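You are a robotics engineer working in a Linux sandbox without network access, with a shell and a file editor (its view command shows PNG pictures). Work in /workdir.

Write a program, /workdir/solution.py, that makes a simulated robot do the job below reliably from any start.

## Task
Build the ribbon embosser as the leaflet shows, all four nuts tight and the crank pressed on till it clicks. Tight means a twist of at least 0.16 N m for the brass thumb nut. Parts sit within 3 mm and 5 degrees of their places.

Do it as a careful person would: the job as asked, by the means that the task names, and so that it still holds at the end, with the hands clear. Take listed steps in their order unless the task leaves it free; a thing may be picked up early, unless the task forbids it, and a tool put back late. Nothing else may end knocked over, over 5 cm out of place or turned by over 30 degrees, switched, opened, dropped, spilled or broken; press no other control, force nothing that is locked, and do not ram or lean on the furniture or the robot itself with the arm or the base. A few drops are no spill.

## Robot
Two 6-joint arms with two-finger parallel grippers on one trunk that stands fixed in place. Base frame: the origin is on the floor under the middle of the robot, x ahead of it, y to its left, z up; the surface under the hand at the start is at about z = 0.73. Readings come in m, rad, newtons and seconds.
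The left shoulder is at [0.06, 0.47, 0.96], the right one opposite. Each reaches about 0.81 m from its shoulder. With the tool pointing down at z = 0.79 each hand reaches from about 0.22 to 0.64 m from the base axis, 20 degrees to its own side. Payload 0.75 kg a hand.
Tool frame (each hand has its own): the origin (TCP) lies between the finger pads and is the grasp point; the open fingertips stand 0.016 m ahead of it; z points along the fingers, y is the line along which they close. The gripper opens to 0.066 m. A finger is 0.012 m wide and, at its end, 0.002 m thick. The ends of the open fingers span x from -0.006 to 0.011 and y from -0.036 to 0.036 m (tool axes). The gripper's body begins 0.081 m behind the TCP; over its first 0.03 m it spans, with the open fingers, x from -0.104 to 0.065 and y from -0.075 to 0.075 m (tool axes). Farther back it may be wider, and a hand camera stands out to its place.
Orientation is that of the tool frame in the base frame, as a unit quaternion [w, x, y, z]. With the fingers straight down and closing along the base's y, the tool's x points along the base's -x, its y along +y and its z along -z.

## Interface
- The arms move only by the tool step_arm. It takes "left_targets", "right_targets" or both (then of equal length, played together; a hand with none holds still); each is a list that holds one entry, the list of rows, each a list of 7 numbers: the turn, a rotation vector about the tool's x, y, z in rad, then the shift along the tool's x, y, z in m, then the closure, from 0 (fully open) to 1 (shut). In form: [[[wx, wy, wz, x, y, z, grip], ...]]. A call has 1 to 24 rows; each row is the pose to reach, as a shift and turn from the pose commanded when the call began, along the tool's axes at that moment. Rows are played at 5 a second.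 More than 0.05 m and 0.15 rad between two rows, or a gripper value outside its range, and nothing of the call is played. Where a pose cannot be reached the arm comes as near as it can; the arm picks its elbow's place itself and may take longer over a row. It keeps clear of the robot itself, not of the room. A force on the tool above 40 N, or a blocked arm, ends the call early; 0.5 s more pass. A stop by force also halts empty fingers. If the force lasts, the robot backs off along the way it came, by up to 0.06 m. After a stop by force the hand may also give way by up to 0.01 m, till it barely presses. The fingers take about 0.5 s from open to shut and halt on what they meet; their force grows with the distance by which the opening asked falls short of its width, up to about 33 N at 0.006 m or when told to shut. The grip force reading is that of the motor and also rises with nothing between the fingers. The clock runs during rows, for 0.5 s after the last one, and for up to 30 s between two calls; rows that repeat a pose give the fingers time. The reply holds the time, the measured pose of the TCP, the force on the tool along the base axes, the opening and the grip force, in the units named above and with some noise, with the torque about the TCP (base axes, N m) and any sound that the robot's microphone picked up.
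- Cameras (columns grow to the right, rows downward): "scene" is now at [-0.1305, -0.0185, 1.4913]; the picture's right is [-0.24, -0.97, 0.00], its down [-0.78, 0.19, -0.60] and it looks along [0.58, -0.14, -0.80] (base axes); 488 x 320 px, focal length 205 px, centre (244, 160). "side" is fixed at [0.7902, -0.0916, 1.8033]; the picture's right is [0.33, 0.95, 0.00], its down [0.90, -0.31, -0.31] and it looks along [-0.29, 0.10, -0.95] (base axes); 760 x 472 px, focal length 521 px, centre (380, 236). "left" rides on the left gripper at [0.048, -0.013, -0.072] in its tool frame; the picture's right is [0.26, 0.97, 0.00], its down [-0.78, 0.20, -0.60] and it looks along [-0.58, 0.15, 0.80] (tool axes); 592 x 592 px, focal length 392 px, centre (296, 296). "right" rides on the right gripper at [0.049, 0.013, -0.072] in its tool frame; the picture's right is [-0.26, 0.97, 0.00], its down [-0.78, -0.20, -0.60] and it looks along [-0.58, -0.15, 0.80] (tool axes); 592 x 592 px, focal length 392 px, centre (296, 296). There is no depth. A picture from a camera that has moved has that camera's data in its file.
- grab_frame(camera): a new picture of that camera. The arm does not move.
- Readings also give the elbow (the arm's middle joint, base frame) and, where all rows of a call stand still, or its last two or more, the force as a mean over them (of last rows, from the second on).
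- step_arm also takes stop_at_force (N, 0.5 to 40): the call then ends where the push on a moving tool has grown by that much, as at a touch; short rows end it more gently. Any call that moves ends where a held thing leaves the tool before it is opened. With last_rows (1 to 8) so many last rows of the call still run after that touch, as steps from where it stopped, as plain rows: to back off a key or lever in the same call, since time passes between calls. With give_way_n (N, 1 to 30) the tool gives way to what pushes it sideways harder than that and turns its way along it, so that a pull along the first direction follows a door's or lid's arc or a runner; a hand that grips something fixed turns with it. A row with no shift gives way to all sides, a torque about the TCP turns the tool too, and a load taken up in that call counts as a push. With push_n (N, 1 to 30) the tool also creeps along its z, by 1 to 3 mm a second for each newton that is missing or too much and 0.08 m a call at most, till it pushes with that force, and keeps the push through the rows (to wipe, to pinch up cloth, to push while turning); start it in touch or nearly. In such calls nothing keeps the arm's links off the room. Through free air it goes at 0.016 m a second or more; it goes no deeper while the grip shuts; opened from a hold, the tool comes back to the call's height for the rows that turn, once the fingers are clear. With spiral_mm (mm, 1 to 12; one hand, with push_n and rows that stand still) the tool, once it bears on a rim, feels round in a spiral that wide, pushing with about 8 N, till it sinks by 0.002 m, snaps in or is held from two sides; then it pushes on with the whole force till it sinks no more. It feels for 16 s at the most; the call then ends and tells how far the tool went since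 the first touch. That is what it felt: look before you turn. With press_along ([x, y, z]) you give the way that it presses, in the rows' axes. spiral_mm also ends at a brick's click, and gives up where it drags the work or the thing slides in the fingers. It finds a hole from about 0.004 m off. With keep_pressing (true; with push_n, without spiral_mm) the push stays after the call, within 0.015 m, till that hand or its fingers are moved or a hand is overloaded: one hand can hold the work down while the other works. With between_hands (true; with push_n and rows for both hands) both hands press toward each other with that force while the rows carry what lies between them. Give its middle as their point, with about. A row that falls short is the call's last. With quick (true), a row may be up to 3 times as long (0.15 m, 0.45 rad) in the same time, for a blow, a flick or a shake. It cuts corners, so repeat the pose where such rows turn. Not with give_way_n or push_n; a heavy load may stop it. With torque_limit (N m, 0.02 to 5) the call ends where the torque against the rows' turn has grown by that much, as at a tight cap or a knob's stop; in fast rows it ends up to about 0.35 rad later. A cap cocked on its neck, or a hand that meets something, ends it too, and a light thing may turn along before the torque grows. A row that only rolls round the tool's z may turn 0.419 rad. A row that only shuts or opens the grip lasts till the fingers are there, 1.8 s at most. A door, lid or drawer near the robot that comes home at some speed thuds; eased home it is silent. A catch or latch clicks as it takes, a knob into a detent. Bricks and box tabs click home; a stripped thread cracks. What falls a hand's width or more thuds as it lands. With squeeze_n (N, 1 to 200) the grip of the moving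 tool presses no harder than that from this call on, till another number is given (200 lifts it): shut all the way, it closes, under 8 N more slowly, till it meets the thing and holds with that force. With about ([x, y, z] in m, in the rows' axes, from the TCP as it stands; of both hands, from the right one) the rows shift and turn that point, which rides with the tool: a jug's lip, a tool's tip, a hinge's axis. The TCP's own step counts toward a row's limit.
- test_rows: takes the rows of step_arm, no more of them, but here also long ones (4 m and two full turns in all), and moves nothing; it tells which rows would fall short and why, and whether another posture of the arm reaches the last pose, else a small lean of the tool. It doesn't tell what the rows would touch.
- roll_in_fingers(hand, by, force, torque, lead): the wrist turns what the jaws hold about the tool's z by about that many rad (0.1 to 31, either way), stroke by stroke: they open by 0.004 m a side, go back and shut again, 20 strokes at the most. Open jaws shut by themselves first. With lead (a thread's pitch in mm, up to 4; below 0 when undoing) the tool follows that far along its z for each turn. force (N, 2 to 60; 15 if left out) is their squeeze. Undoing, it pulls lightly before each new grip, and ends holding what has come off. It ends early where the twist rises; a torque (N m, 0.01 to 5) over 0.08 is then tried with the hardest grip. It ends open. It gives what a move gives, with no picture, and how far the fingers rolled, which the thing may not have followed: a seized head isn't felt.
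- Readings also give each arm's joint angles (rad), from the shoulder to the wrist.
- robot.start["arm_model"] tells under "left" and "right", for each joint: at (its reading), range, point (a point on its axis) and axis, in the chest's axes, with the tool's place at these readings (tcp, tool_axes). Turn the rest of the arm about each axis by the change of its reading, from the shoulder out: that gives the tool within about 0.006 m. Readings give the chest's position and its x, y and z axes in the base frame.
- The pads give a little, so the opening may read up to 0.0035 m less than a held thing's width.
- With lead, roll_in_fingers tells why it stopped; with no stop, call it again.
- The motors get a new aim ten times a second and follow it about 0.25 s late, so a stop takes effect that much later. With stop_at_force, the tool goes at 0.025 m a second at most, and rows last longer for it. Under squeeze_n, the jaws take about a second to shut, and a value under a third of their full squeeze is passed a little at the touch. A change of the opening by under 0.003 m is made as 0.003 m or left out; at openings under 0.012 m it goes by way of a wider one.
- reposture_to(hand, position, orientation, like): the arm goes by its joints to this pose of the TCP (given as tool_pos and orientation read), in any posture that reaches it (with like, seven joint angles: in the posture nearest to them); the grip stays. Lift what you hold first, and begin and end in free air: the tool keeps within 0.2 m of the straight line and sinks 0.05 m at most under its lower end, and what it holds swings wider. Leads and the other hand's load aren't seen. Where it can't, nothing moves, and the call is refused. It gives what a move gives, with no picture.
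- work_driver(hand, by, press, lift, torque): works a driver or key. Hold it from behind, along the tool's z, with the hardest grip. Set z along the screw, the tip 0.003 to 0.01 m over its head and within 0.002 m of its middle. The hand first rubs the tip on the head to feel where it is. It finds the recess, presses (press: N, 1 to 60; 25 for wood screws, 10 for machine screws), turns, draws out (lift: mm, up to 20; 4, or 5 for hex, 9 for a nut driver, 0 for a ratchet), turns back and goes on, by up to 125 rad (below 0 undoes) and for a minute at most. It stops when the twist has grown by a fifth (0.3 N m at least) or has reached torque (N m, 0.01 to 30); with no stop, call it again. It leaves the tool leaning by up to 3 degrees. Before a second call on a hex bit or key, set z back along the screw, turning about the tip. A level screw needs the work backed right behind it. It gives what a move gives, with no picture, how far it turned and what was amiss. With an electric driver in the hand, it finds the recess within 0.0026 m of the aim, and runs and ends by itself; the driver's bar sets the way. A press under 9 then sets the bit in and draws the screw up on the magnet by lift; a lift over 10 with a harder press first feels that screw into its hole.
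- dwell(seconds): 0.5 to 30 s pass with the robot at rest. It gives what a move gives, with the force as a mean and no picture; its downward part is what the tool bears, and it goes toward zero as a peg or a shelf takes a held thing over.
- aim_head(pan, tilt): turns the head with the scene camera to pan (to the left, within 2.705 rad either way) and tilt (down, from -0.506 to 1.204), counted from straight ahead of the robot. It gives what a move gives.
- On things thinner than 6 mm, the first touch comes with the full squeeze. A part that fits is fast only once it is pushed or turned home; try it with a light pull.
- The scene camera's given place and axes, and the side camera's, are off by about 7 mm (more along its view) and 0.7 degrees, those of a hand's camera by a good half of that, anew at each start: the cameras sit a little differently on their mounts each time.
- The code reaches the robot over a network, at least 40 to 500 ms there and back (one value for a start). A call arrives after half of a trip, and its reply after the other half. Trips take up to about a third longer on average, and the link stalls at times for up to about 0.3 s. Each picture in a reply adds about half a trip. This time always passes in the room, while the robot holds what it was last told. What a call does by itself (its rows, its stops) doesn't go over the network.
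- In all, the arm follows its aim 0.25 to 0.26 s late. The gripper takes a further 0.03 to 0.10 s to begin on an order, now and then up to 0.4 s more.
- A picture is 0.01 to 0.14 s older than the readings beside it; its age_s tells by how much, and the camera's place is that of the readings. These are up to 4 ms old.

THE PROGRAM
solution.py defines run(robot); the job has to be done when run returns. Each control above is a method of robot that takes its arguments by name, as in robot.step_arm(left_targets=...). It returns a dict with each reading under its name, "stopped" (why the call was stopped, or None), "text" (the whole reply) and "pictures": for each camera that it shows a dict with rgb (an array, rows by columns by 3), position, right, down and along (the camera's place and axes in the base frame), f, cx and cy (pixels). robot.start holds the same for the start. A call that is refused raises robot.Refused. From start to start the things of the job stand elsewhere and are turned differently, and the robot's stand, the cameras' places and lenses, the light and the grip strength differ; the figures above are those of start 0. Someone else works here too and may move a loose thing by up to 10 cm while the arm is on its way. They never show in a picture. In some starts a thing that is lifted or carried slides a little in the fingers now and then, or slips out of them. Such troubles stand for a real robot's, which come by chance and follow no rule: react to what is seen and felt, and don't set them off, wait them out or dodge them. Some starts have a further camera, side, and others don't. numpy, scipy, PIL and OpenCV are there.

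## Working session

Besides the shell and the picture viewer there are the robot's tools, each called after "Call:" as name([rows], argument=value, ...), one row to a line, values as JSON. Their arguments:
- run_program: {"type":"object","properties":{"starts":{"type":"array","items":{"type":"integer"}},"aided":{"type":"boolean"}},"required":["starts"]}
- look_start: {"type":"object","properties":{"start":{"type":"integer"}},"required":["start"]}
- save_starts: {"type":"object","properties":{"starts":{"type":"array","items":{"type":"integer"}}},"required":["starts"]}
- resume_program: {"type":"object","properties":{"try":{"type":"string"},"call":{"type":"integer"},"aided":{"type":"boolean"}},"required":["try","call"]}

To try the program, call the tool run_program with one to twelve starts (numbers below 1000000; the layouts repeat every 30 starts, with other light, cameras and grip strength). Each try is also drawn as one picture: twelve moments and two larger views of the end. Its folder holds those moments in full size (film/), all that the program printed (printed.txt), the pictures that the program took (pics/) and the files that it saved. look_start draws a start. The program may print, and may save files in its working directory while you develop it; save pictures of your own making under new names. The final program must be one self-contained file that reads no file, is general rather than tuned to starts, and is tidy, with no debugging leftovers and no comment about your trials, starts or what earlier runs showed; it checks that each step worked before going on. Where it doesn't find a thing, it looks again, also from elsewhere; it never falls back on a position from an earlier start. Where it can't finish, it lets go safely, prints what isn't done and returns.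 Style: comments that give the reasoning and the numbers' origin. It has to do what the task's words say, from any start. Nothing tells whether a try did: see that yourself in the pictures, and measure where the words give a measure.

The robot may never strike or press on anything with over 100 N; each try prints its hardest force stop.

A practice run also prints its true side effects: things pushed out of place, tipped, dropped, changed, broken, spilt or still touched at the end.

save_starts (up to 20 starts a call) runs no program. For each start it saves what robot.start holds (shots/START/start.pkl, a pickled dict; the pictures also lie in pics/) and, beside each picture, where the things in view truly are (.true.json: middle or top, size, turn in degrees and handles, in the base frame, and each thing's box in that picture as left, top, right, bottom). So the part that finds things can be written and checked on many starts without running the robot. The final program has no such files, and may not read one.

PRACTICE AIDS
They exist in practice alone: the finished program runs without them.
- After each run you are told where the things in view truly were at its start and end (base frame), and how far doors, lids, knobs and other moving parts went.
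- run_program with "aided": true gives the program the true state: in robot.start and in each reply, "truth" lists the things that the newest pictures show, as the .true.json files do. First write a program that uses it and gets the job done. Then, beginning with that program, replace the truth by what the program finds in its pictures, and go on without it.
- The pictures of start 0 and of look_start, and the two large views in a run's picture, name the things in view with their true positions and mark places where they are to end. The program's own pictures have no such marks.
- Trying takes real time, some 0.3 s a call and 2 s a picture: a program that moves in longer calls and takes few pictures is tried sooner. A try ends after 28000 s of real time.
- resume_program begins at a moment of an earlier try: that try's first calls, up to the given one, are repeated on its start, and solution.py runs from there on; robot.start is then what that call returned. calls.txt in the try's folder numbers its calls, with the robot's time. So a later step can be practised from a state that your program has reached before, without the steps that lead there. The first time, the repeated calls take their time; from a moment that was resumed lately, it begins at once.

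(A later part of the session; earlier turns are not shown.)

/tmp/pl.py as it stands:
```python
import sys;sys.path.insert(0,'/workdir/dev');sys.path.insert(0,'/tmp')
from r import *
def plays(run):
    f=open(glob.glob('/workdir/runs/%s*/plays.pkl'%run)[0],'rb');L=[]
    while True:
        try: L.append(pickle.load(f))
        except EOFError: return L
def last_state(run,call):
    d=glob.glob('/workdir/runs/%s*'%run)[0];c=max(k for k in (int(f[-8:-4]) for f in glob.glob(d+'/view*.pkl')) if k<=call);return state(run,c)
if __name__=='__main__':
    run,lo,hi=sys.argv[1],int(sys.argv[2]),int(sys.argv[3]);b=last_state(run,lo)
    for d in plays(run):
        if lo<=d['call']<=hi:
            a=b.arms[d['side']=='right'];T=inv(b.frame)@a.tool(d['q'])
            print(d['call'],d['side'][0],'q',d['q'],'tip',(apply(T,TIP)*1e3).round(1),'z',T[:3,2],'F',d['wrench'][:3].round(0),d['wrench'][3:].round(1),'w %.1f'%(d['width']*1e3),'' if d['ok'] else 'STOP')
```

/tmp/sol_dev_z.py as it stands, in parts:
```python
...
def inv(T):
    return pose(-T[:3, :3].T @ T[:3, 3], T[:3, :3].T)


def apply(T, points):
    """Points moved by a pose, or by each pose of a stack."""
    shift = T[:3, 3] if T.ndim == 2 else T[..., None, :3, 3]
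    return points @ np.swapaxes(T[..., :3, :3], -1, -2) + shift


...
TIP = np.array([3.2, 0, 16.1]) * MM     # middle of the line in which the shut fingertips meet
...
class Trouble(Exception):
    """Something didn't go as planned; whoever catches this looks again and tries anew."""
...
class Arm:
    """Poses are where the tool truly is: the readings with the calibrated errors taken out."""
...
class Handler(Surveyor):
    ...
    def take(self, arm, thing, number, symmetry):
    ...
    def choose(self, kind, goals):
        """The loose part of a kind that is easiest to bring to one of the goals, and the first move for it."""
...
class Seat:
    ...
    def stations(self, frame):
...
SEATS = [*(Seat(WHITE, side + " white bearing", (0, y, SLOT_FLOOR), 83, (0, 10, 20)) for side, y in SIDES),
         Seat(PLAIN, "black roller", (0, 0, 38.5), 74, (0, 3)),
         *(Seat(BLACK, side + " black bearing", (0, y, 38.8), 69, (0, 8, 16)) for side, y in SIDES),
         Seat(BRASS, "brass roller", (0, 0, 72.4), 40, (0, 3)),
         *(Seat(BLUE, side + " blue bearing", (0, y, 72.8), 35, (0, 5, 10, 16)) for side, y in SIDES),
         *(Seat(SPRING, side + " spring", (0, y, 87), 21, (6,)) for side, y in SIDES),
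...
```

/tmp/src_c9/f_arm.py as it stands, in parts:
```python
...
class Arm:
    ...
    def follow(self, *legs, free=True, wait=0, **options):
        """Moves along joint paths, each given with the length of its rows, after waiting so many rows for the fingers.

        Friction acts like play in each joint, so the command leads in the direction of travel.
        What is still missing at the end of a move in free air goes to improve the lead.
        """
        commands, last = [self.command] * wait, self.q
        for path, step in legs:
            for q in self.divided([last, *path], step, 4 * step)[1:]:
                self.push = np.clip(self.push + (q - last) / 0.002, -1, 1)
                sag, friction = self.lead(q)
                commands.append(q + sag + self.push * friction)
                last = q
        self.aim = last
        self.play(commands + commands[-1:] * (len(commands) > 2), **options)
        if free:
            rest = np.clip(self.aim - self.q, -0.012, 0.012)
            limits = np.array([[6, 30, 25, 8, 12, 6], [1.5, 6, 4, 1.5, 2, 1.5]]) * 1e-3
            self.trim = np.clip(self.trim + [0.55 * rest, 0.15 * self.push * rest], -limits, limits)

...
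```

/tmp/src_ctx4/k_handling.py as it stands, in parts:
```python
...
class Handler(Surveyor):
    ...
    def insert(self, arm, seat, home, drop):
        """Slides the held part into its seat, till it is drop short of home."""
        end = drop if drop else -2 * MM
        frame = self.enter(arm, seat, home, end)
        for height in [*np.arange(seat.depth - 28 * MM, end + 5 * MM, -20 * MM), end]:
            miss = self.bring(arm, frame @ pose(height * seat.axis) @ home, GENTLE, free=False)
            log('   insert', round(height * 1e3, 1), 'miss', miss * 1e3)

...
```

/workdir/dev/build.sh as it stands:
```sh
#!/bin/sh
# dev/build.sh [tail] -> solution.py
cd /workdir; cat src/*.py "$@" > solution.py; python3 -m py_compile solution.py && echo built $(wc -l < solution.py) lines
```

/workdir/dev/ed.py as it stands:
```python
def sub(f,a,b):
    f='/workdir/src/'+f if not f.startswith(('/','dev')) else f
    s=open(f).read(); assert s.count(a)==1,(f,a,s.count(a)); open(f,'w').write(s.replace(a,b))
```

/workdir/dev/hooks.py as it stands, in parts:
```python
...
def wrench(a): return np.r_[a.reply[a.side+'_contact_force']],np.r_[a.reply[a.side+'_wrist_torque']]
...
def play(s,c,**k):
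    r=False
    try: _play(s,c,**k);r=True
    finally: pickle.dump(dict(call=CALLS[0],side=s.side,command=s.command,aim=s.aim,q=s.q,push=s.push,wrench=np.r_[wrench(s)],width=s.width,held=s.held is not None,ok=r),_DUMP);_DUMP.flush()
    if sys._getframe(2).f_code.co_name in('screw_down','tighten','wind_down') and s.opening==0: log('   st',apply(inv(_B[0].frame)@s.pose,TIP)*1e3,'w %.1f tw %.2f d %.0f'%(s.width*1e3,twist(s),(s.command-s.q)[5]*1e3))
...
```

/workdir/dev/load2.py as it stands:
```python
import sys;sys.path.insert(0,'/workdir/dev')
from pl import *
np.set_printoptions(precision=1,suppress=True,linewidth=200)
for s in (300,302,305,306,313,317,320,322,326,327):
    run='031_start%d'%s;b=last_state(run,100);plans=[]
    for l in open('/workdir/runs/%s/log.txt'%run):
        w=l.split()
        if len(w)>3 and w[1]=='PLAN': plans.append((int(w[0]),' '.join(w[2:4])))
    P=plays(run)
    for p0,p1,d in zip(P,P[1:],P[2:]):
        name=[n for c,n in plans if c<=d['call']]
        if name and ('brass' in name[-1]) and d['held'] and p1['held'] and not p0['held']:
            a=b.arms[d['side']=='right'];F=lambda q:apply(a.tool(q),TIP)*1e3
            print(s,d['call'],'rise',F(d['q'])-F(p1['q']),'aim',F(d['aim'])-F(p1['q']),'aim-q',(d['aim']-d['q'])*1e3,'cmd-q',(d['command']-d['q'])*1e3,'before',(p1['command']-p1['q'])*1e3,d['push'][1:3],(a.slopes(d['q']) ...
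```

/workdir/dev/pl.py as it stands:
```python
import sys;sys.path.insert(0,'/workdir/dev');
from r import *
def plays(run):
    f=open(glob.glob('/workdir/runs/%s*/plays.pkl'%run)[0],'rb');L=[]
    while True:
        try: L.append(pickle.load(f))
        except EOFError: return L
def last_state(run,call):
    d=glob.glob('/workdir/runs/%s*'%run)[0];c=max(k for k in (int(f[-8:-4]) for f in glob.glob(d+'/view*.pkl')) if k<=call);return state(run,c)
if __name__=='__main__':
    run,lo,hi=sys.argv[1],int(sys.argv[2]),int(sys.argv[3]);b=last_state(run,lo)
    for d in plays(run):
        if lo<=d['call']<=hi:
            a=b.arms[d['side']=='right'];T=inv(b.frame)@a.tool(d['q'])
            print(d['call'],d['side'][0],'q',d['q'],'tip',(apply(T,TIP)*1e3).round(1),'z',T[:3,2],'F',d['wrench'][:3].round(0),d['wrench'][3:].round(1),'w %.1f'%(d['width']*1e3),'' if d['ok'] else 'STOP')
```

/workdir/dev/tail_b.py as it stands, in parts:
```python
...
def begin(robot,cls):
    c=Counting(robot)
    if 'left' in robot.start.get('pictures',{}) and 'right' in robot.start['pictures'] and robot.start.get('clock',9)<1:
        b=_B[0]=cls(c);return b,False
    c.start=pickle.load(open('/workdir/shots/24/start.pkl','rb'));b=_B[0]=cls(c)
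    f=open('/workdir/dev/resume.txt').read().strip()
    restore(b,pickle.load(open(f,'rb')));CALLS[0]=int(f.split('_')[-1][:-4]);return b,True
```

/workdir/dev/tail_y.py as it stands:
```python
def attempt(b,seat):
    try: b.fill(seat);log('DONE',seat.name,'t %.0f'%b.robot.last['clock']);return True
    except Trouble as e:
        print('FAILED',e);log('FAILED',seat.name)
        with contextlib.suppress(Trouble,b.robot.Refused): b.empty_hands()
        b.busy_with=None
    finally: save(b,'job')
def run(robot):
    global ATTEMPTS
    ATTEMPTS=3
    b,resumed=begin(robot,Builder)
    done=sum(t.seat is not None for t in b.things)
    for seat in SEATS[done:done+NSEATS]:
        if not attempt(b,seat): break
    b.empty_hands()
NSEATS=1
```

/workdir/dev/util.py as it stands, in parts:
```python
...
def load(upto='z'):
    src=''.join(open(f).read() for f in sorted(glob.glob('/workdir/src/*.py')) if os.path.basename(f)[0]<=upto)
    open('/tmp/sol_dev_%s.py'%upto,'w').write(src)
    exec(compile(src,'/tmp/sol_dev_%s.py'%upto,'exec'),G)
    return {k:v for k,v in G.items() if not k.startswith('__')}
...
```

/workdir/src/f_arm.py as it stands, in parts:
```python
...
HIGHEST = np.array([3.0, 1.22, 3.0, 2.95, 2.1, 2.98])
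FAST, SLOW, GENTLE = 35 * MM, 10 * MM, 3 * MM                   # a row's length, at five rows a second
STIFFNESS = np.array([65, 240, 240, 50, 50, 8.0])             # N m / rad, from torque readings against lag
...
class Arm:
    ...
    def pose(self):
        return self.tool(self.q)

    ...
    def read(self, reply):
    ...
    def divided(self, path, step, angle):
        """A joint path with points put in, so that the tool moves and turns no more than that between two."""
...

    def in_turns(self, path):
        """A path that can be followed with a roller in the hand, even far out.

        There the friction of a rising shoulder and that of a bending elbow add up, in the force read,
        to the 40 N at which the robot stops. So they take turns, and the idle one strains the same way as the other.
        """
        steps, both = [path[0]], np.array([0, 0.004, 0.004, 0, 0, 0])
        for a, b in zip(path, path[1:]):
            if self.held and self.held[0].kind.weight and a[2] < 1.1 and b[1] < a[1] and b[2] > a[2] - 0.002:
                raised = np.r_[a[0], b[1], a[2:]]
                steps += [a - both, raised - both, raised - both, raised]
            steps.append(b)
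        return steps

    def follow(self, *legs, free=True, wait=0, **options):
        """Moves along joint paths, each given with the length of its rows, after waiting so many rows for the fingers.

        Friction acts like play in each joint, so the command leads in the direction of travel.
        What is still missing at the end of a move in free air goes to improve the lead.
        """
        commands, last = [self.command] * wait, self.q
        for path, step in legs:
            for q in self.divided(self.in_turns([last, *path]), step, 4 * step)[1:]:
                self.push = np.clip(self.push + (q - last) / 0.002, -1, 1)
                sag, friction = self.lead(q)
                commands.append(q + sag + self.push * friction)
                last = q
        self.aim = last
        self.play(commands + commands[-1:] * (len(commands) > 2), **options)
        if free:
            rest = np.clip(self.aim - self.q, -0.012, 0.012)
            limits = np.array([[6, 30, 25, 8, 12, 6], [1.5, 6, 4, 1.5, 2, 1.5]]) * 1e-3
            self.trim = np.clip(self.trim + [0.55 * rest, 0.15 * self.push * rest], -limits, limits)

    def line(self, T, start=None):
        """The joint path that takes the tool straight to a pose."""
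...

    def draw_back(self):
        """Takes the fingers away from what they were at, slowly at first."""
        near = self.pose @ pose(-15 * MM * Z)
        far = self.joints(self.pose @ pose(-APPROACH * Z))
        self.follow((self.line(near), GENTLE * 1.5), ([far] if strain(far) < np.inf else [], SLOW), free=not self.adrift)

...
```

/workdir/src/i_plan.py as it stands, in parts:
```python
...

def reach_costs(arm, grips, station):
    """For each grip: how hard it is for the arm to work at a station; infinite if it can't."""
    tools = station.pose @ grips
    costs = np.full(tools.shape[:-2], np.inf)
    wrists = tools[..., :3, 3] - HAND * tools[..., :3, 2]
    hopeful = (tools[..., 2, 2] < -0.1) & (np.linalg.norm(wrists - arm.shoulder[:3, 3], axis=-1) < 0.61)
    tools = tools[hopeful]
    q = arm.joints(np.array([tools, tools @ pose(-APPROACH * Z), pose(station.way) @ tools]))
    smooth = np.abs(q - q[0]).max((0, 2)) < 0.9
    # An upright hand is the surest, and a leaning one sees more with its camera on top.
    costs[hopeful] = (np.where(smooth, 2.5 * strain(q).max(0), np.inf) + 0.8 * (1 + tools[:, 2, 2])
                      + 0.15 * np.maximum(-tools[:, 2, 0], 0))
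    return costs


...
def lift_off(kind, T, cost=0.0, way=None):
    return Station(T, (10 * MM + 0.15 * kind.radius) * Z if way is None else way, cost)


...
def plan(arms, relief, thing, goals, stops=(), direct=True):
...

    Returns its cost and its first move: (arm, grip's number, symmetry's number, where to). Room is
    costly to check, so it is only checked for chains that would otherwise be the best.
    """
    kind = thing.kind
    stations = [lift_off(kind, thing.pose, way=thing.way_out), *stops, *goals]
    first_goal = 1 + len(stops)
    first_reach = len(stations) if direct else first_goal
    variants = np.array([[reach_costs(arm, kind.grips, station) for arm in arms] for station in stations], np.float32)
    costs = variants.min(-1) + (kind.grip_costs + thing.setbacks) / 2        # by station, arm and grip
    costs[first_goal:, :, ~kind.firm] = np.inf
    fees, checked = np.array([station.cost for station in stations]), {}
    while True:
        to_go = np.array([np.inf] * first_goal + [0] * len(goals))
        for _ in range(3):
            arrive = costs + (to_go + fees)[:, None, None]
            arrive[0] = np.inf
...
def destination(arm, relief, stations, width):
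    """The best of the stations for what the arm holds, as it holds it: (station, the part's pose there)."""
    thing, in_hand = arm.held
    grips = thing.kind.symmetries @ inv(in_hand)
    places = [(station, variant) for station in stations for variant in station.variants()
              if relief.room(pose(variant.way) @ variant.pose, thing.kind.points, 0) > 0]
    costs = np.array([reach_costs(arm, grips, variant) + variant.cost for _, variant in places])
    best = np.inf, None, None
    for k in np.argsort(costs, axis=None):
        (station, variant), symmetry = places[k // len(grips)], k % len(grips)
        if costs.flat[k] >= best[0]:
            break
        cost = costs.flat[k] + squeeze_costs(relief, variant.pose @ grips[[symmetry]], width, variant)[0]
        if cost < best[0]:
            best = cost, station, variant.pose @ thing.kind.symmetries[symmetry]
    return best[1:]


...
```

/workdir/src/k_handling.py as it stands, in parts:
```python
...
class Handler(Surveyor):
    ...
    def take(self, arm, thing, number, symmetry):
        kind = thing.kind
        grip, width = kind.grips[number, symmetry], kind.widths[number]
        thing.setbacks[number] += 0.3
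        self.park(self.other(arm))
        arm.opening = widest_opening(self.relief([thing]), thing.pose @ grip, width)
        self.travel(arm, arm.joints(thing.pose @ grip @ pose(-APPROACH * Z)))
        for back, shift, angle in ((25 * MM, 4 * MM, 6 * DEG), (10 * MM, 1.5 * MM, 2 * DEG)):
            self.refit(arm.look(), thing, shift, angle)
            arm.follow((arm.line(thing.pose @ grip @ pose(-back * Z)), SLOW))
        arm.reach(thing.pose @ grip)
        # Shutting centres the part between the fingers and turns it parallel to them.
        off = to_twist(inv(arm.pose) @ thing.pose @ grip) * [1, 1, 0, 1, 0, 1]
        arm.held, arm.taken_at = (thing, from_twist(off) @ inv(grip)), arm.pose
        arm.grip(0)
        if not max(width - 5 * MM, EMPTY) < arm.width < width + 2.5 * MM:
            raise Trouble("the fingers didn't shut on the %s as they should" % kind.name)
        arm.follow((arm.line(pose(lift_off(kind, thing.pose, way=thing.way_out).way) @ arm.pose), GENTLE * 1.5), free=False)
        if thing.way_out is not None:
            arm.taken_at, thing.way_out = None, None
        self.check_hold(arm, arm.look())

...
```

```bash
cd /workdir; export OMP_NUM_THREADS=1; python3 - <<'EOF'
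import sys,re;sys.path.insert(0,'dev')
from ed import sub
s=open('src/f_arm.py').read()
i=s.index('    def in_turns(');j=s.index('    def follow(')
open('src/f_arm.py','w').write(s[:i]+s[j:])
sub('f_arm.py','self.divided(self.in_turns([last, *path]), step, 4 * step)[1:]','self.divided([last, *path], step, 4 * step)[1:]')
sub('f_arm.py','''    def draw_back(self):''','''    def lift(self, way):
        """Lifts what is held that way; a roller that lies far out, on to where the elbow is well bent.

        On a nearly straight arm the friction of a rising shoulder and that of a bending elbow add up, in the
        force read, to the 40 N at which the robot stops. So both joints lift first, and then both lower.
        """
        path = self.line(pose(way) @ self.pose)
        shoulder, elbow, wrist = np.eye(6)[[1, 2, 4]]
        if self.held[0].kind.weight and self.q[2] < BENT - 0.1:
            end = path[-1] + max(BENT - path[-1][2], 0) * (elbow - 0.8 * shoulder - 0.2 * wrist)
            top = self.q - (self.q[1] - end[1] + 0.04) * (shoulder + 0.25 * elbow - wrist)
            self.follow(([self.q - 0.008 * elbow, top, top + 0.004 * shoulder, end], 2 * SLOW), free=False)
        else:
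            self.follow((path, GENTLE * 1.5), free=False)

    def draw_back(self):''')
sub('f_arm.py','''FAST, SLOW, GENTLE''','''BENT = 1.15                                                     # an elbow that carries a roller with ease
FAST, SLOW, GENTLE''')
sub('k_handling.py','''        arm.follow((arm.line(pose(lift_off(kind, thing.pose, way=thing.way_out).way) @ arm.pose), GENTLE * 1.5), free=False)
''','''        arm.lift(lift_off(kind, thing.pose, way=thing.way_out).way)
''')
sub('i_plan.py','''def reach_costs(arm, grips, station):
    """For each grip: how hard it is for the arm to work at a station; infinite if it can't."""''','''def reach_costs(arm, grips, station, weight=0.0):
    """For each grip: how hard it is for the arm to work at a station, with that weight; infinite if it can't."""''')
sub('i_plan.py','''                      + 0.15 * np.maximum(-tools[:, 2, 0], 0))''','''                      + 0.15 * np.maximum(-tools[:, 2, 0], 0) + 0.7 * weight * np.maximum(BENT - q[0, :, 2], 0))''')
sub('i_plan.py','reach_costs(arm, kind.grips, station) for arm in arms] for station in stations], np.float32)','reach_costs(arm, kind.grips, station, kind.weight) for arm in arms] for station in stations], np.float32)')
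sub('i_plan.py','reach_costs(arm, grips, variant) + variant.cost','reach_costs(arm, grips, variant, thing.kind.weight) + variant.cost')
EOF
dev/build.sh dev/hooks.py dev/tail_b.py dev/tail_y.py
```

```text
built 2538 lines
```

Call:
resume_program(try="034_start357", call=261)

```text
start 357: the program crashed; ended at 667 s after 38 calls; force stops 5, the hardest at 40 N; side effects: em die is still touched; em die does not stay where it was left; picture: runs/038_start357/film.png
truly, at the start (base frame, m): white lower bearing middle [0.578, 0.168, 0.746], turned 66.0 degrees; black middle bearing middle [0.35, 0.087, 0.756], turned 110.0 degrees; blue upper bearing middle [0.44, -0.319, 0.752], turned -73.0 degrees; red buffer spring middle [0.504, 0.055, 0.749], turned 40.0 degrees; bridge bar middle [0.461, -0.071, 0.744], turned 4.0 degrees; feed table middle [0.672, -0.529, 0.748], turned -178.0 degrees; white lower bearing middle [0.497, 0.143, 0.746], turned -122.0 degrees; black middle bearing middle [0.389, -0.127, 0.756], turned 103.0 degrees; blue upper bearing middle [0.442, 0.122, 0.752], turned -139.0 degrees; red buffer spring middle [0.493, -0.439, 0.749], turned 8.0 degrees; bridge bar middle [0.383, -0.024, 0.744], turned -45.0 degrees; feed table middle [0.657, -0.383, 0.764], turned 7.0 degrees; black plain roller middle [0.551, 0.062, 0.756], turned 0.0 degrees; brass pattern roller middle [0.636, 0.051, 0.756], turned 0.0 degrees; brass thumb nut middle [0.353, -0.273, 0.745], turned -176.0 degrees; brass thumb nut middle [0.352, -0.378, 0.745], turned 169.0 degrees
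truly, at the end (base frame, m): blue upper bearing middle [0.44, -0.319, 0.752], turned -73.0 degrees; red buffer spring middle [0.504, 0.055, 0.749], turned 40.0 degrees; bridge bar middle [0.461, -0.071, 0.744], turned 4.0 degrees; feed table middle [0.672, -0.529, 0.748], turned -178.0 degrees; black middle bearing middle [0.558, -0.088, 0.796], turned 90.0 degrees; blue upper bearing middle [0.386, 0.122, 0.752], turned -133.0 degrees; red buffer spring middle [0.493, -0.439, 0.749], turned 8.0 degrees; bridge bar middle [0.383, -0.024, 0.744], turned -45.0 degrees; feed table middle [0.657, -0.383, 0.764], turned 6.0 degrees; black plain roller middle [0.558, -0.15, 0.778], turned 0.0 degrees; brass pattern roller middle [0.649, 0.038, 0.777], turned -11.0 degrees; brass thumb nut middle [0.353, -0.273, 0.745], turned -176.0 degrees; brass thumb nut middle [0.352, -0.378, 0.745], turned 169.0 degrees; brass thumb nut middle [0.511, -0.294, 0.745], turned 150.0 degrees; brass thumb nut middle [0.424, -0.203, 0.745], turned -51.0 degrees; embosser crank middle [0.553, -0.369, 0.75], turned 0.0 degrees
brass roller: the left arm: stopped in row 5 (left hand): the force on the tool passed its limit at 40 N (the readings are from after the stop); the commanded pose is now the measured one
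brass roller: the left arm: stopped in row 5 (left hand): the force on the tool passed its limit at 40 N (the readings are from after the stop); the commanded pose is now the measured one
brass roller: the left arm: stopped in row 6 (left hand): the force on the tool passed its limit at 40 N (the readings are from after the stop); the commanded pose is now the measured one
FAILED the brass roller can't be fitted
Traceback (most recent call last):
  File "solution.py", line 2537, in run
    b.empty_hands()
    ~~~~~~~~~~~~~^^
  File "solution.py", line 1832, in empty_hands
    self.put_back(arm)
    ~~~~~~~~~~~~~^^^^^
  File "solution.py", line 1788, in put_back
    self.travel(arm, arm.joints(pose(lift_off(thing.kind, thing.pose).way) @ arm.taken_at))
    ~~~~~~~~~~~^^^^^^^^^^^^^^^^^^^^^^^^^^^^^^^^^^^^^^^^^^^^^^^^^^^^^^^^^^^^^^^^^^^^^^^^^^^^
  File "solution.py", line 1082, in travel
    arm.follow(out, free=False)
    ~~~~~~~~~~^^^^^^^^^^^^^^^^^
  File "solution.py", line 860, in follow
    self.play(commands + commands[-1:] * (len(commands) > 2), **options)
    ~~~~~~~~~^^^^^^^^^^^^^^^^^^^^^^^^^^^^^^^^^^^^^^^^^^^^^^^^^^^^^^^^^^^
  File "solution.py", line 2469, in play
    try: _play(s,c,**k);r=True
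         ~~~~~^^^^^^^^^
  File "solution.py", line 832, in play
    raise Stopped("the %s arm: %s" % (self.side, self.reply["stopped"] or "out of reach"))
<run_path>.Stopped: the left arm: stopped in row 2 (left hand): the force on the tool passed its limit at 40 N (the readings are from after the stop); the commanded pose is now the measured one
```

```bash
cd /workdir; export OMP_NUM_THREADS=1; python3 dev/pl.py 038 265 300 | grep -v "^... r"; grep -v find runs/038*/log.txt | cut -c1-200; python3 dev/load2.py
```

```text
265 l q [-0.51  1.03  0.95 -0.47  0.61 -1.68] tip [ 71.2 239.4  32.2] z [ 0.33 -0.49 -0.81] F [-14.   8.   3.] [ 0.  -0.3  0.1] w 40.0 
267 l q [-0.52  1.09  0.88 -0.46  0.63 -1.7 ] tip [ 74.8 231.7  20.5] z [ 0.33 -0.5  -0.8 ] F [-16.   8.   4.] [-0.1 -0.2  0.2] w 40.0 
268 l q [-0.52  1.14  0.79 -0.43  0.65 -1.73] tip [ 79.9 226.4  11.9] z [ 0.33 -0.49 -0.81] F [-17.  10.   5.] [-0.2 -0.2  0.1] w 40.0 
269 l q [-0.52  1.14  0.79 -0.42  0.65 -1.74] tip [ 80.5 226.7  11.9] z [ 0.33 -0.49 -0.81] F [-10.   6.   4.] [-0.2 -0.   0. ] w 33.3 
270 l q [-0.52  1.14  0.75 -0.42  0.71 -1.74] tip [ 77.3 224.5  19.5] z [ 0.3  -0.49 -0.82] F [ 7. -4. -3.] [ 0.2  0.2 -0.1] w 33.3 STOP
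271 l q [-0.52  1.14  0.74 -0.42  0.71 -1.75] tip [ 81.6 222.8  26.1] z [ 0.31 -0.5  -0.81] F [  4.  -3. -11.] [ 0.1 -0.1  0. ] w 33.3 
272 l q [-0.52  1.14  0.77 -0.43  0.64 -1.74] tip [ 86.  223.6  19.8] z [ 0.35 -0.5  -0.79] F [ 19. -10.  -9.] [ 0.3  0.2 -0.1] w 33.3 
273 l q [-0.52  1.14  0.77 -0.44  0.64 -1.73] tip [ 87.6 222.3  22.6] z [ 0.35 -0.51 -0.79] F [ 22. -12.  -8.] [ 0.2  0.2 -0.1] w 54.4 
274 l q [-0.5   0.91  1.05 -0.51  0.58 -1.64] tip [ 73.7 248.2  80.1] z [ 0.37 -0.52 -0.77] F [ 17. -10.  -6.] [ 0.2  0.2 -0.2] w 54.4 
275 l q [-0.49  0.89  1.05 -0.51  0.57 -1.64] tip [ 77.3 247.9  92.2] z [ 0.39 -0.52 -0.76] F [12. -6. -6.] [ 0.2  0.2 -0.2] w 54.4 
277 l q [-0.05 -0.35  2.02  0.02  1.45 -0.07] tip [-244.9  611.6  274.7] z [-0.    0.01 -1.  ] F [ 8. -1.  2.] [-0.1 -0.3  0. ] w 54.4 
281 l q [-0.39  0.76  0.88 -0.55  1.22 -0.73] tip [ 26.4 293.2 195. ] z [ 0.06 -0.56 -0.82] F [-15.   5.  -1.] [ 0.2  0.1 -0.2] w 65.9 
283 l q [-0.55  0.84  0.85 -0.51  1.05 -1.48] tip [  9.7 206.6 165.8] z [ 0.1  -0.57 -0.82] F [-12.   8.   1.] [ 0.2  0.1 -0.1] w 65.9 
286 l q [-0.51  0.94  1.04 -0.46  0.62  1.46] tip [ 60.9 253.8  50.2] z [ 0.33 -0.49 -0.81] F [-6.  2.  2.] [ 0. -0. -0.] w 40.0 
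288 l q [-0.52  1.05  0.89 -0.43  0.65  1.41] tip [ 72.3 236.1  34.5] z [ 0.33 -0.5  -0.8 ] F [-16.   9.   4.] [-0.2 -0.2  0.1] w 40.0 
290 l q [-0.53  1.11  0.82 -0.43  0.66  1.41] tip [ 76.  228.2  21.4] z [ 0.33 -0.5  -0.8 ] F [-16.   9.   5.] [ 0.  0. -0.] w 40.0 
291 l q [-0.54  1.16  0.74 -0.4   0.67  1.38] tip [ 80.3 221.7  13.6] z [ 0.33 -0.5  -0.8 ] F [-18.  11.   3.] [-0.2 -0.2  0.1] w 40.0 
292 l q [-0.54  1.16  0.73 -0.39  0.68  1.37] tip [ 80.7 221.4  13.4] z [ 0.33 -0.5  -0.8 ] F [-19.  12.   5.] [-0.3 -0.2  0.1] w 33.3 
293 l q [-0.54  1.16  0.69 -0.4   0.74  1.37] tip [ 77.6 218.6  22.8] z [ 0.3  -0.5  -0.81] F [ 2. -0. -0.] [ 0.1  0.2 -0.1] w 33.3 STOP
294 l q [-0.54  1.16  0.69 -0.39  0.72  1.36] tip [ 82.6 217.4  26.3] z [ 0.33 -0.51 -0.8 ] F [  8.  -5. -13.] [-0.  0.  0.] w 33.3 
295 l q [-0.54  1.16  0.72 -0.41  0.67  1.38] tip [ 84.1 218.2  18.2] z [ 0.35 -0.51 -0.79] F [-6.  4. -1.] [-0.1 -0.2  0.1] w 33.3 STOP
296 l q [-0.54  1.16  0.7  -0.42  0.66  1.39] tip [ 91.2 214.2  30.7] z [ 0.37 -0.52 -0.77] F [ 23. -14. -12.] [ 0.2  0.1 -0.1] w 33.3 
297 l q [-0.54  1.16  0.7  -0.42  0.66  1.39] tip [ 91.6 213.4  32.1] z [ 0.37 -0.53 -0.77] F [ 1. -1.  0.] [ 0.2  0.2 -0.1] w 33.3 STOP
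298 l q [-0.54  1.16  0.68 -0.42  0.65  1.39] tip [ 98.4 209.4  43.7] z [ 0.39 -0.54 -0.74] F [ 26. -15. -12.] [ 0.2  0.2 -0.1] w 33.3 
299 l q [-0.54  1.16  0.72 -0.43  0.63  1.4 ] tip [ 92.8 211.7  32.3] z [ 0.38 -0.53 -0.75] F [-16.   9.   2.] [-0.1 -0.1  0.1] w 33.3 STOP
261 PLAN brass pattern roller [ 79.03 210.61  14.09] left grip 17 [-141.72  186.99   16.13]
269   grip width 33.3 force 33.3 miss [ 0.83  0.99 -0.46] lean 36
270   TEXT step_arm stopped in row 5 (left hand): the force on the tool passed its limit at 40 N (the readings are from after the stop); the commanded pose is now the measured one ['stopped in row 5 (
270 TROUBLE the left arm: stopped in row 5 (left hand): the force on the tool passed its limit at 40 N (the readings are from after the stop); the commanded pose is now the measured one
271   grip width 33.3 force 33.0 miss [-3.56  6.2   3.22] lean 36
279 MAT [ 556.09 -148.73  738.75] False
284 SURVEY 19 [('brass p', 79, 207, 14, 10)]
284 PLAN brass pattern roller [ 79.21 207.45  14.32] left grip 16 [-141.72  186.99   16.13]
292   grip width 33.3 force 32.8 miss [ 0.89 -0.78 -0.36] lean 37
293   TEXT step_arm stopped in row 5 (left hand): the force on the tool passed its limit at 40 N (the readings are from after the stop); the commanded pose is now the measured one ['stopped in row 5 (
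293 TROUBLE the left arm: stopped in row 5 (left hand): the force on the tool passed its limit at 40 N (the readings are from after the stop); the commanded pose is now the measured one
294   grip width 33.3 force 32.9 miss [ 1.53 -5.62  0.62] lean 37
295   TEXT step_arm stopped in row 6 (left hand): the force on the tool passed its limit at 40 N (the readings are from after the stop); the commanded pose is now the measured one ['stopped in row 6 (
295 TROUBLE the left arm: stopped in row 6 (left hand): the force on the tool passed its limit at 40 N (the readings are from after the stop); the commanded pose is now the measured one
295 TROUBLE the brass roller can't be fitted
295 FAILED brass roller
296   grip width 33.3 force 33.0 miss [  7.51 -11.24   4.92] lean 40
297   TEXT step_arm stopped in row 4 (left hand): the force on the tool passed its limit at 40 N (the readings are from after the stop); the commanded pose is now the measured one ['stopped in row 4 (
297 TROUBLE the left arm: stopped in row 4 (left hand): the force on the tool passed its limit at 40 N (the readings are from after the stop); the commanded pose is now the measured one
297 SAVED job 297
298   grip width 33.3 force 33.5 miss [  7.15 -10.75   3.85] lean 42
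299   TEXT step_arm stopped in row 2 (left hand): the force on the tool passed its limit at 40 N (the readings are from after the stop); the commanded pose is now the measured one ['stopped in row 2 (
299 TROUBLE the left arm: stopped in row 2 (left hand): the force on the tool passed its limit at 40 N (the readings are from after the stop); the commanded pose is now the measured one
300 261 rise [-4.   2.7 12.4] aim [ 0.  -0.  24.5] aim-q [ -0.2 -16.3  -4.2  -5.6  -1.5   5.1] cmd-q [  0.  -53.1 -13.9   2.2   2.1  -3.9] before [ -2.7 -11.2  -8.7   5.8  -3.9  -2.8] [-1. -1.] [-2.6 -1.5 -1.8]
302 240 rise [-0.7  0.7 17.7] aim [-0.   0.  24.5] aim-q [  0.5 -14.1   5.3  -3.4   0.5  -1.2] cmd-q [ -1.9 -48.4 -17.3   1.7   5.3  -5.7] before [ -2.2  -8.1 -11.9  -0.9  -4.    1.6] [-1. -1.] [-2.5 -1.3 -0.8]
305 236 rise [-2.5  2.9 15.2] aim [ 0.  -0.  24.5] aim-q [ -1.4 -19.2   4.8  -2.6  -7.7   1.2] cmd-q [  0.4 -51.5 -11.4  -0.2  -3.6   2. ] before [  2.2 -32.2  -5.6   0.5  -6.7   4.3] [-1. -1.] [-2.3 -1.2 -0.4]
306 251 rise [-4.6  2.8 15.7] aim [ 0.  -0.  24.5] aim-q [ -0.3  -9.7 -12.6  -2.5   3.   -0.5] cmd-q [ -3.  -47.6 -21.5  -0.7   2.4  -5.3] before [-3.5 -6.6 -2.4 -1.1 -1.8 -6.5] [-1. -1.] [-2.2 -1.1  0.4]
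313 255 rise [-2.   3.6 13.8] aim [ 0.  -0.  24.5] aim-q [ -4.3 -21.   11.9   4.1 -15.9  -8.4] cmd-q [ -1.5 -55.9 -11.3   2.6  -5.5  -1.7] before [  0.8  -7.4 -13.3   3.3   0.6   5.1] [-1.  -0.9] [-2.7 -1.5 -1.7]
317 289 rise [-3.3  1.7 12.8] aim [ 0.  -0.  24.5] aim-q [ -0.5 -20.    4.5   0.6  -7.5   1.4] cmd-q [  1.3 -53.7 -20.7   0.5  -0.4   1.8] before [  0.5  -7.4 -16.8   5.1   0.5  -2.2] [-1. -1.] [-2.6 -1.5 -1.7]
320 285 rise [-2.9  2.4 13.8] aim [-0.   0.  24.5] aim-q [ -0.8 -20.1   6.   -2.   -8.3   3.8] cmd-q [ -2.8 -55.2  -7.6   1.6  -6.2   0.3] before [-2.1 -9.7 -5.5 -0.5  2.5 -1.5] [-1. -1.] [-2.5 -1.4 -0.8]
322 235 rise [-1.5  0.8 14.3] aim [ 0.   0.  24.5] aim-q [ -1.8 -23.1  12.8   4.5  -3.7  -5. ] cmd-q [  1.1 -61.7  -6.    3.   -2.6  -5.8] before [  2.4 -46.1   6.2   1.   -4.   -0.2] [-1. -1.] [-2.5 -1.3 -0.5]
322 257 rise [-3.   0.2 17. ] aim [ 0.  -0.  24.5] aim-q [ -0.2 -14.5   5.1   3.6  -8.1  -4.9] cmd-q [ -1.2 -57.5  -6.    2.4  -6.5  -3.5] before [ -1.4 -10.3  -7.1  -6.2  -7.8   4.3] [-1. -1.] [-2.6 -1.4 -0.7]
322 278 rise [-5.   2.9 11.9] aim [ 0.   0.  24.5] aim-q [ -1.2 -13.7 -13.2  -0.8   2.8  -2.1] cmd-q [ -1.3 -51.7 -24.2   3.7   6.1  -0.9] before [  0.4  -6.  -17.3   4.3   3.   -1.2] [-1. -1.] [-2.6 -1.3 -0.5]
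326 232 rise [-4.7  5.  14.7] aim [-0.   0.  24.5] aim-q [ -2.8 -13.4  -8.7  -2.8  -4.    0.9] cmd-q [ -0.7 -48.1 -15.1  -2.4   0.8   1.8] before [  0.4 -12.3   4.1   2.6  -1.9  -1.2] [-1. -1.] [-2.2 -1.2 -0.4]
327 273 rise [-5.6  4.5  5.9] aim [ 0.   0.  24.5] aim-q [ -2.1 -19.8 -13.3   2.9   1.5  -7.4] cmd-q [ -4.4 -58.2 -14.4  -1.4   1.2  -5. ] before [ -4.8  -6.3 -21.2   4.8   0.3 -10.2] [-1.  1.] [-2.9 -1.6 -1.8]
327 295 rise [-4.9  3.9  4.2] aim [-0.   0.  24.5] aim-q [ -0.9 -27.5  -2.5  -2.6  -0.5   6.2] cmd-q [ -3.7 -66.6  -5.2  -6.3  -4.    6.1] before [ -1.6 -14.9   0.9 -13.8 -10.4  13.8] [-1.  1.] [-2.9 -1.6 -1.9]
327 316 rise [-3.7  4.4  3.8] aim [ 0.   0.  24.5] aim-q [ -2.3 -27.7  -5.6   1.4   7.7   1.7] cmd-q [ -3.8 -68.6  -9.4  -0.8   5.7   4.7] before [ -2.8  -9.1 -14.7  -0.1   2.5  -2.3] [-1.  1.] [-2.9 -1.6 -1.9]
327 338 rise [-3.8  3.9  3.1] aim [-3.8  3.9  3.1] aim-q [0. 0. 0. 0. 0. 0.] cmd-q [  1.1 -26.8  -3.6  -9.6  -6.5   6. ] before [ -2.1 -14.8  -1.7  -5.8  -4.6   2.5] [-1.  1.] [-2.9 -1.6 -1.9]
```

```bash
cd /workdir; export OMP_NUM_THREADS=1; cat > dev/tail_z.py <<'EOF'
def run(robot):
    b,resumed=begin(robot,Builder)
    seat=SEATS[5];thing,arm,number,sym,st=b.choose(seat.kind,seat.stations(b.frame))
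    S,E,W=np.eye(6)[[1,2,4]]
    def go(s,name,cs):
        q0=s.q
        try: s.play(cs);m=''
        except Stopped as e: m=str(e)[:45]
        F=wrench(s)[0];u=np.array([np.cos(s.q[0]),np.sin(s.q[0]),0])
        print(name,'q',(s.q[1:3]*1e3).round(),'dq',((s.q-q0)[1:3]*1e3).round(),'lag',((cs[-1]-s.q)[1:3]*1e3).round(),'Frad %.0f Fz %.0f'%(F@u,F[2]),'z %.0f'%(apply(inv(b.frame)@s.pose,TIP)[2]*1e3),m)
    def lift(s,way):
        base=s.command.copy();home=s.q.copy()
        for rate,er in ((4,3),(7,3),(10,4),(7,1),(14,5),(4,1)):
            c=base.copy();c[1]=s.q[1]-.04;c[2]=s.q[2]-.018
            go(s,'up %d %d'%(rate,er),[c]+[c-(.025+k*rate*1e-3)*S-k*er*1e-3*E for k in range(1,9)])
            c=s.command.copy();c[1]=s.q[1]-.035;c2=c.copy();c2[2]=home[2]+.002
            go(s,'  bend',[c,c,*np.linspace(c,c2,5)[1:]])
            c=s.command.copy();c2=c.copy();c2[1]=home[1]-.008
            go(s,'  down',list(np.linspace(c,c2,7)[1:]))
        raise Trouble('x')
    Arm.lift=lift
    with contextlib.suppress(Trouble): b.take(arm,thing,number,sym)
EOF
dev/build.sh dev/hooks.py dev/tail_b.py dev/tail_z.py
```

```text
built 2544 lines
```

Call:
resume_program(try="034_start357", call=261)

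```text
start 357: the program ran to its end; ended at 631 s after 27 calls; force stops 5, the hardest at 40 N; side effects: em die is still touched; em die does not stay where it was left; picture: runs/039_start357/film.png
truly, at the start (base frame, m): white lower bearing middle [0.578, 0.168, 0.746], turned 66.0 degrees; black middle bearing middle [0.35, 0.087, 0.756], turned 110.0 degrees; blue upper bearing middle [0.44, -0.319, 0.752], turned -73.0 degrees; red buffer spring middle [0.504, 0.055, 0.749], turned 40.0 degrees; bridge bar middle [0.461, -0.071, 0.744], turned 4.0 degrees; feed table middle [0.672, -0.529, 0.748], turned -178.0 degrees; white lower bearing middle [0.497, 0.143, 0.746], turned -122.0 degrees; black middle bearing middle [0.389, -0.127, 0.756], turned 103.0 degrees; blue upper bearing middle [0.442, 0.122, 0.752], turned -139.0 degrees; red buffer spring middle [0.493, -0.439, 0.749], turned 8.0 degrees; bridge bar middle [0.383, -0.024, 0.744], turned -45.0 degrees; feed table middle [0.657, -0.383, 0.764], turned 7.0 degrees; black plain roller middle [0.551, 0.062, 0.756], turned 0.0 degrees; brass pattern roller middle [0.636, 0.051, 0.756], turned 0.0 degrees; brass thumb nut middle [0.353, -0.273, 0.745], turned -176.0 degrees; brass thumb nut middle [0.352, -0.378, 0.745], turned 169.0 degrees
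truly, at the end (base frame, m): blue upper bearing middle [0.44, -0.319, 0.752], turned -73.0 degrees; red buffer spring middle [0.504, 0.055, 0.749], turned 40.0 degrees; bridge bar middle [0.461, -0.071, 0.744], turned 4.0 degrees; feed table middle [0.672, -0.529, 0.748], turned -178.0 degrees; black middle bearing middle [0.558, -0.088, 0.796], turned 90.0 degrees; blue upper bearing middle [0.386, 0.122, 0.752], turned -133.0 degrees; red buffer spring middle [0.493, -0.439, 0.749], turned 8.0 degrees; bridge bar middle [0.383, -0.024, 0.744], turned -45.0 degrees; feed table middle [0.657, -0.383, 0.764], turned 6.0 degrees; black plain roller middle [0.558, -0.15, 0.778], turned 0.0 degrees; brass pattern roller middle [0.641, 0.05, 0.765], turned -5.0 degrees; brass thumb nut middle [0.353, -0.273, 0.745], turned -176.0 degrees; brass thumb nut middle [0.352, -0.378, 0.745], turned 169.0 degrees; brass thumb nut middle [0.511, -0.294, 0.745], turned 150.0 degrees; brass thumb nut middle [0.424, -0.203, 0.745], turned -51.0 degrees; embosser crank middle [0.553, -0.369, 0.75], turned 0.0 degrees
up 4 3 q [1135.  772.] dq [ -6. -29.] lag [-91. -13.] Frad 23 Fz -21 z 26 
  bend q [1137.  803.] dq [ 3. 31.] lag [-38.  -0.] Frad 16 Fz -6 z 12 
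  down q [1137.  810.] dq [-1.  6.] lag [-4. -7.] Frad -13 Fz 6 z 11 
up 7 3 q [1138.  802.] dq [ 2. -8.] lag [-123.  -34.] Frad 8 Fz -2 z 12 the left arm: stopped in row 6 (left hand): t
  bend q [1135.  801.] dq [-3. -1.] lag [-32.   3.] Frad 24 Fz -12 z 15 
  down q [1137.  807.] dq [2. 7.] lag [-5. -4.] Frad 6 Fz -3 z 12 
up 10 4 q [1136.  800.] dq [-1. -7.] lag [-144.  -43.] Frad 8 Fz -2 z 14 the left arm: stopped in row 5 (left hand): t
  bend q [1133.  794.] dq [-3. -6.] lag [-32.   9.] Frad 19 Fz -12 z 20 
  down q [1134.  809.] dq [ 1. 15.] lag [-1. -6.] Frad -5 Fz -2 z 14 
up 7 1 q [1133.  794.] dq [ -1. -15.] lag [-120.  -11.] Frad -1 Fz -2 z 19 the left arm: stopped in row 5 (left hand): t
  bend q [1134.  799.] dq [1. 5.] lag [-36.   5.] Frad 28 Fz -13 z 16 
  down q [1131.  807.] dq [-3.  8.] lag [ 1. -4.] Frad -12 Fz 0 z 15 
up 14 5 q [1130.  799.] dq [-1. -8.] lag [-176.  -50.] Frad 7 Fz -3 z 19 the left arm: stopped in row 4 (left hand): t
  bend q [1131.  808.] dq [0. 9.] lag [-35.  -5.] Frad 18 Fz -14 z 16 
  down q [1127.  819.] dq [-4. 11.] lag [  5. -15.] Frad -1 Fz -2 z 15 
up 4 1 q [1129.  819.] dq [2. 0.] lag [-99. -26.] Frad 10 Fz -2 z 13 the left arm: stopped in row 4 (left hand): t
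  bend q [1126.  804.] dq [ -2. -15.] lag [-33.  -1.] Frad 27 Fz -13 z 21 
  down q [1126.  808.] dq [0. 4.] lag [ 6. -5.] Frad 6 Fz -1 z 20
```

```bash
cd /workdir; export OMP_NUM_THREADS=1; sed -i "s/print(s,d\['call'\],'rise'.*/print(s,d['call'],(p1['q'][1:3]*100).round(),'lean',round(np.arccos(-a.tool(d['q'])[2,2])\/DEG),'dist',np.linalg.norm((a.tool(d['q'])-a.shoulder)[:2,3])*1e3,(d['aim']-d['q'])[1]*1e3,(d['command']-d['q'])[1]*1e3)/" dev/load2.py; python3 dev/load2.py; python3 - <<'EOF'
import json,glob,numpy as np
D={}
for f in glob.glob('/workdir/shots/*/pics/*.true.json')+glob.glob('/workdir/shots/*/*.true.json'):
    n=int(f.split('/')[3]);j=json.load(open(f));L=j if isinstance(j,list) else j.get('things',[])
    for t in L:
        if 'roller' in t['name']: D.setdefault(n%30,{})[t['name'][:5]]=np.array(t['centre'][:2])
for n in sorted(D):
    d=D[n]
    if 'brass' in d: print(n,d['brass'].round(3),(d['brass']-d.get('black',0)).round(3),'dist %.3f'%np.linalg.norm(d['brass']-[.06,.47]))
EOF
```

```text
300 261 [ 96. 109.] lean 24 dist 626.9969474215605 -16.336923059471097 -53.11448998974322
302 240 [ 98. 101.] lean 12 dist 594.325205824841 -14.147056863167307 -48.41896914505528
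305 236 [ 83. 128.] lean 6 dist 540.194821783146 -19.24271318338333 -51.515027656103165
306 251 [ 96. 103.] lean 13 dist 540.8376841778579 -9.748985338656645 -47.60899841579058
313 255 [102.  96.] lean 23 dist 641.6620249485088 -20.96662482772127 -55.94201750889527
317 289 [ 94. 111.] lean 24 dist 623.4151866879102 -20.035073899910106 -53.70709225248904
320 285 [102.  91.] lean 12 dist 607.3134638984858 -20.057699353715375 -55.18988847137407
322 235 [111.  73.] lean 6 dist 608.6856001259264 -23.05467779335224 -61.66246921363627
322 257 [106.  84.] lean 12 dist 609.2860383204512 -14.508227092119963 -57.548804532841615
322 278 [113.  68.] lean 7 dist 609.7512327848914 -13.728578952310944 -51.688703679565684
326 232 [ 82. 130.] lean 6 dist 534.0254486346663 -13.44737496863646 -48.137730701627525
327 273 [114.  80.] lean 35 dist 678.3246633746473 -19.752764029732806 -58.20942522183237
327 295 [116.  75.] lean 35 dist 684.743179585011 -27.48181070561717 -66.60003582091845
327 316 [116.  77.] lean 36 dist 684.124966201202 -27.743439611180865 -68.59909303002864
327 338 [117.  72.] lean 35 dist 688.5789450882288 0.0 -26.79092552299167
0 [0.636 0.201] [ 0.085 -0.011] dist 0.636
1 [0.636 0.101] [ 0.085 -0.011] dist 0.684
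2 [0.586 0.201] [ 0.085 -0.011] dist 0.591
3 [0.536 0.101] [ 0.085 -0.011] dist 0.602
4 [0.536 0.151] [ 0.085 -0.011] dist 0.573
5 [0.536 0.201] [ 0.085 -0.011] dist 0.547
6 [0.536 0.201] [ 0.085 -0.011] dist 0.547
7 [0.586 0.151] [ 0.085 -0.011] dist 0.615
8 [0.586 0.101] [ 0.085 -0.011] dist 0.643
9 [0.536 0.151] [ 0.085 -0.011] dist 0.573
10 [0.636 0.151] [ 0.085 -0.011] dist 0.658
11 [0.586 0.101] [ 0.085 -0.011] dist 0.643
12 [0.636 0.101] [ 0.085 -0.011] dist 0.684
13 [0.636 0.151] [ 0.085 -0.011] dist 0.658
14 [0.636 0.201] [ 0.085 -0.011] dist 0.636
15 [0.536 0.151] [ 0.085 -0.011] dist 0.573
16 [0.586 0.151] [ 0.085 -0.011] dist 0.615
17 [0.636 0.201] [ 0.085 -0.011] dist 0.636
18 [0.586 0.151] [ 0.085 -0.011] dist 0.615
19 [0.586 0.251] [ 0.085 -0.011] dist 0.570
20 [0.586 0.151] [ 0.085 -0.011] dist 0.615
21 [0.586 0.201] [ 0.085 -0.011] dist 0.591
22 [0.636 0.251] [ 0.085 -0.011] dist 0.616
23 [0.636 0.201] [ 0.085 -0.011] dist 0.636
24 [0.536 0.151] [ 0.085 -0.011] dist 0.573
25 [0.636 0.151] [ 0.085 -0.011] dist 0.658
26 [0.536 0.201] [ 0.085 -0.011] dist 0.547
27 [0.636 0.051] [ 0.085 -0.011] dist 0.712
28 [0.636 0.101] [ 0.085 -0.011] dist 0.684
29 [0.586 0.101] [ 0.085 -0.011] dist 0.643
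```

```bash
cd /workdir; export OMP_NUM_THREADS=1; cat dev/sv.py; S=592 python3 dev/sv.py 039_start357 264 266; ls runs/039*/
```

```text
# sv.py RUN call call ... : overlays of the state at those looks
import sys;sys.path.insert(0,'/workdir/dev')
from util import *
globals().update(load('z'))
run=sys.argv[1];size=int(os.environ.get('S',400));T=[]
d=glob.glob('/workdir/runs/%s*'%run)[0]
allv=sorted(int(f[-8:-4]) for f in glob.glob(d+'/view*.pkl'))
calls=[]
for a in sys.argv[2:]:
    if '-' in a: lo,hi=map(int,a.split('-'));calls+=[c for c in allv if lo<=c<=hi]
    else: calls.append(max(c for c in allv if c<=int(a)))
for c in calls:
    v=loadview(d,c);items=[]
    if not os.environ.get('BARE'):
        if v.held: items.append((v.held[0].solid,v.held[1]))
        h=v.arm['held'][0] if v.arm['held'] else -1
        items+=[(t['kind'].solid,t['pose']) for k,t in enumerate(v.things) if t['seat'] is None and k!=h]
    z=int(os.environ.get('Z',0))
    crop=None if not z else (296-z,230-z,296+z,230+z)
    T.append(label(overlay(v,items,size=size,crop=crop,flip=bool(os.environ.get('F'))),'%d %s'%(c,v.d['side'][0])))
grid(T,min(len(T),int(os.environ.get('C',1600//size))))
calls.txt
film
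film.png
log.txt
pics
plays.pkl
printed.txt
solution.py
view0264.pkl
view0266.pkl
```

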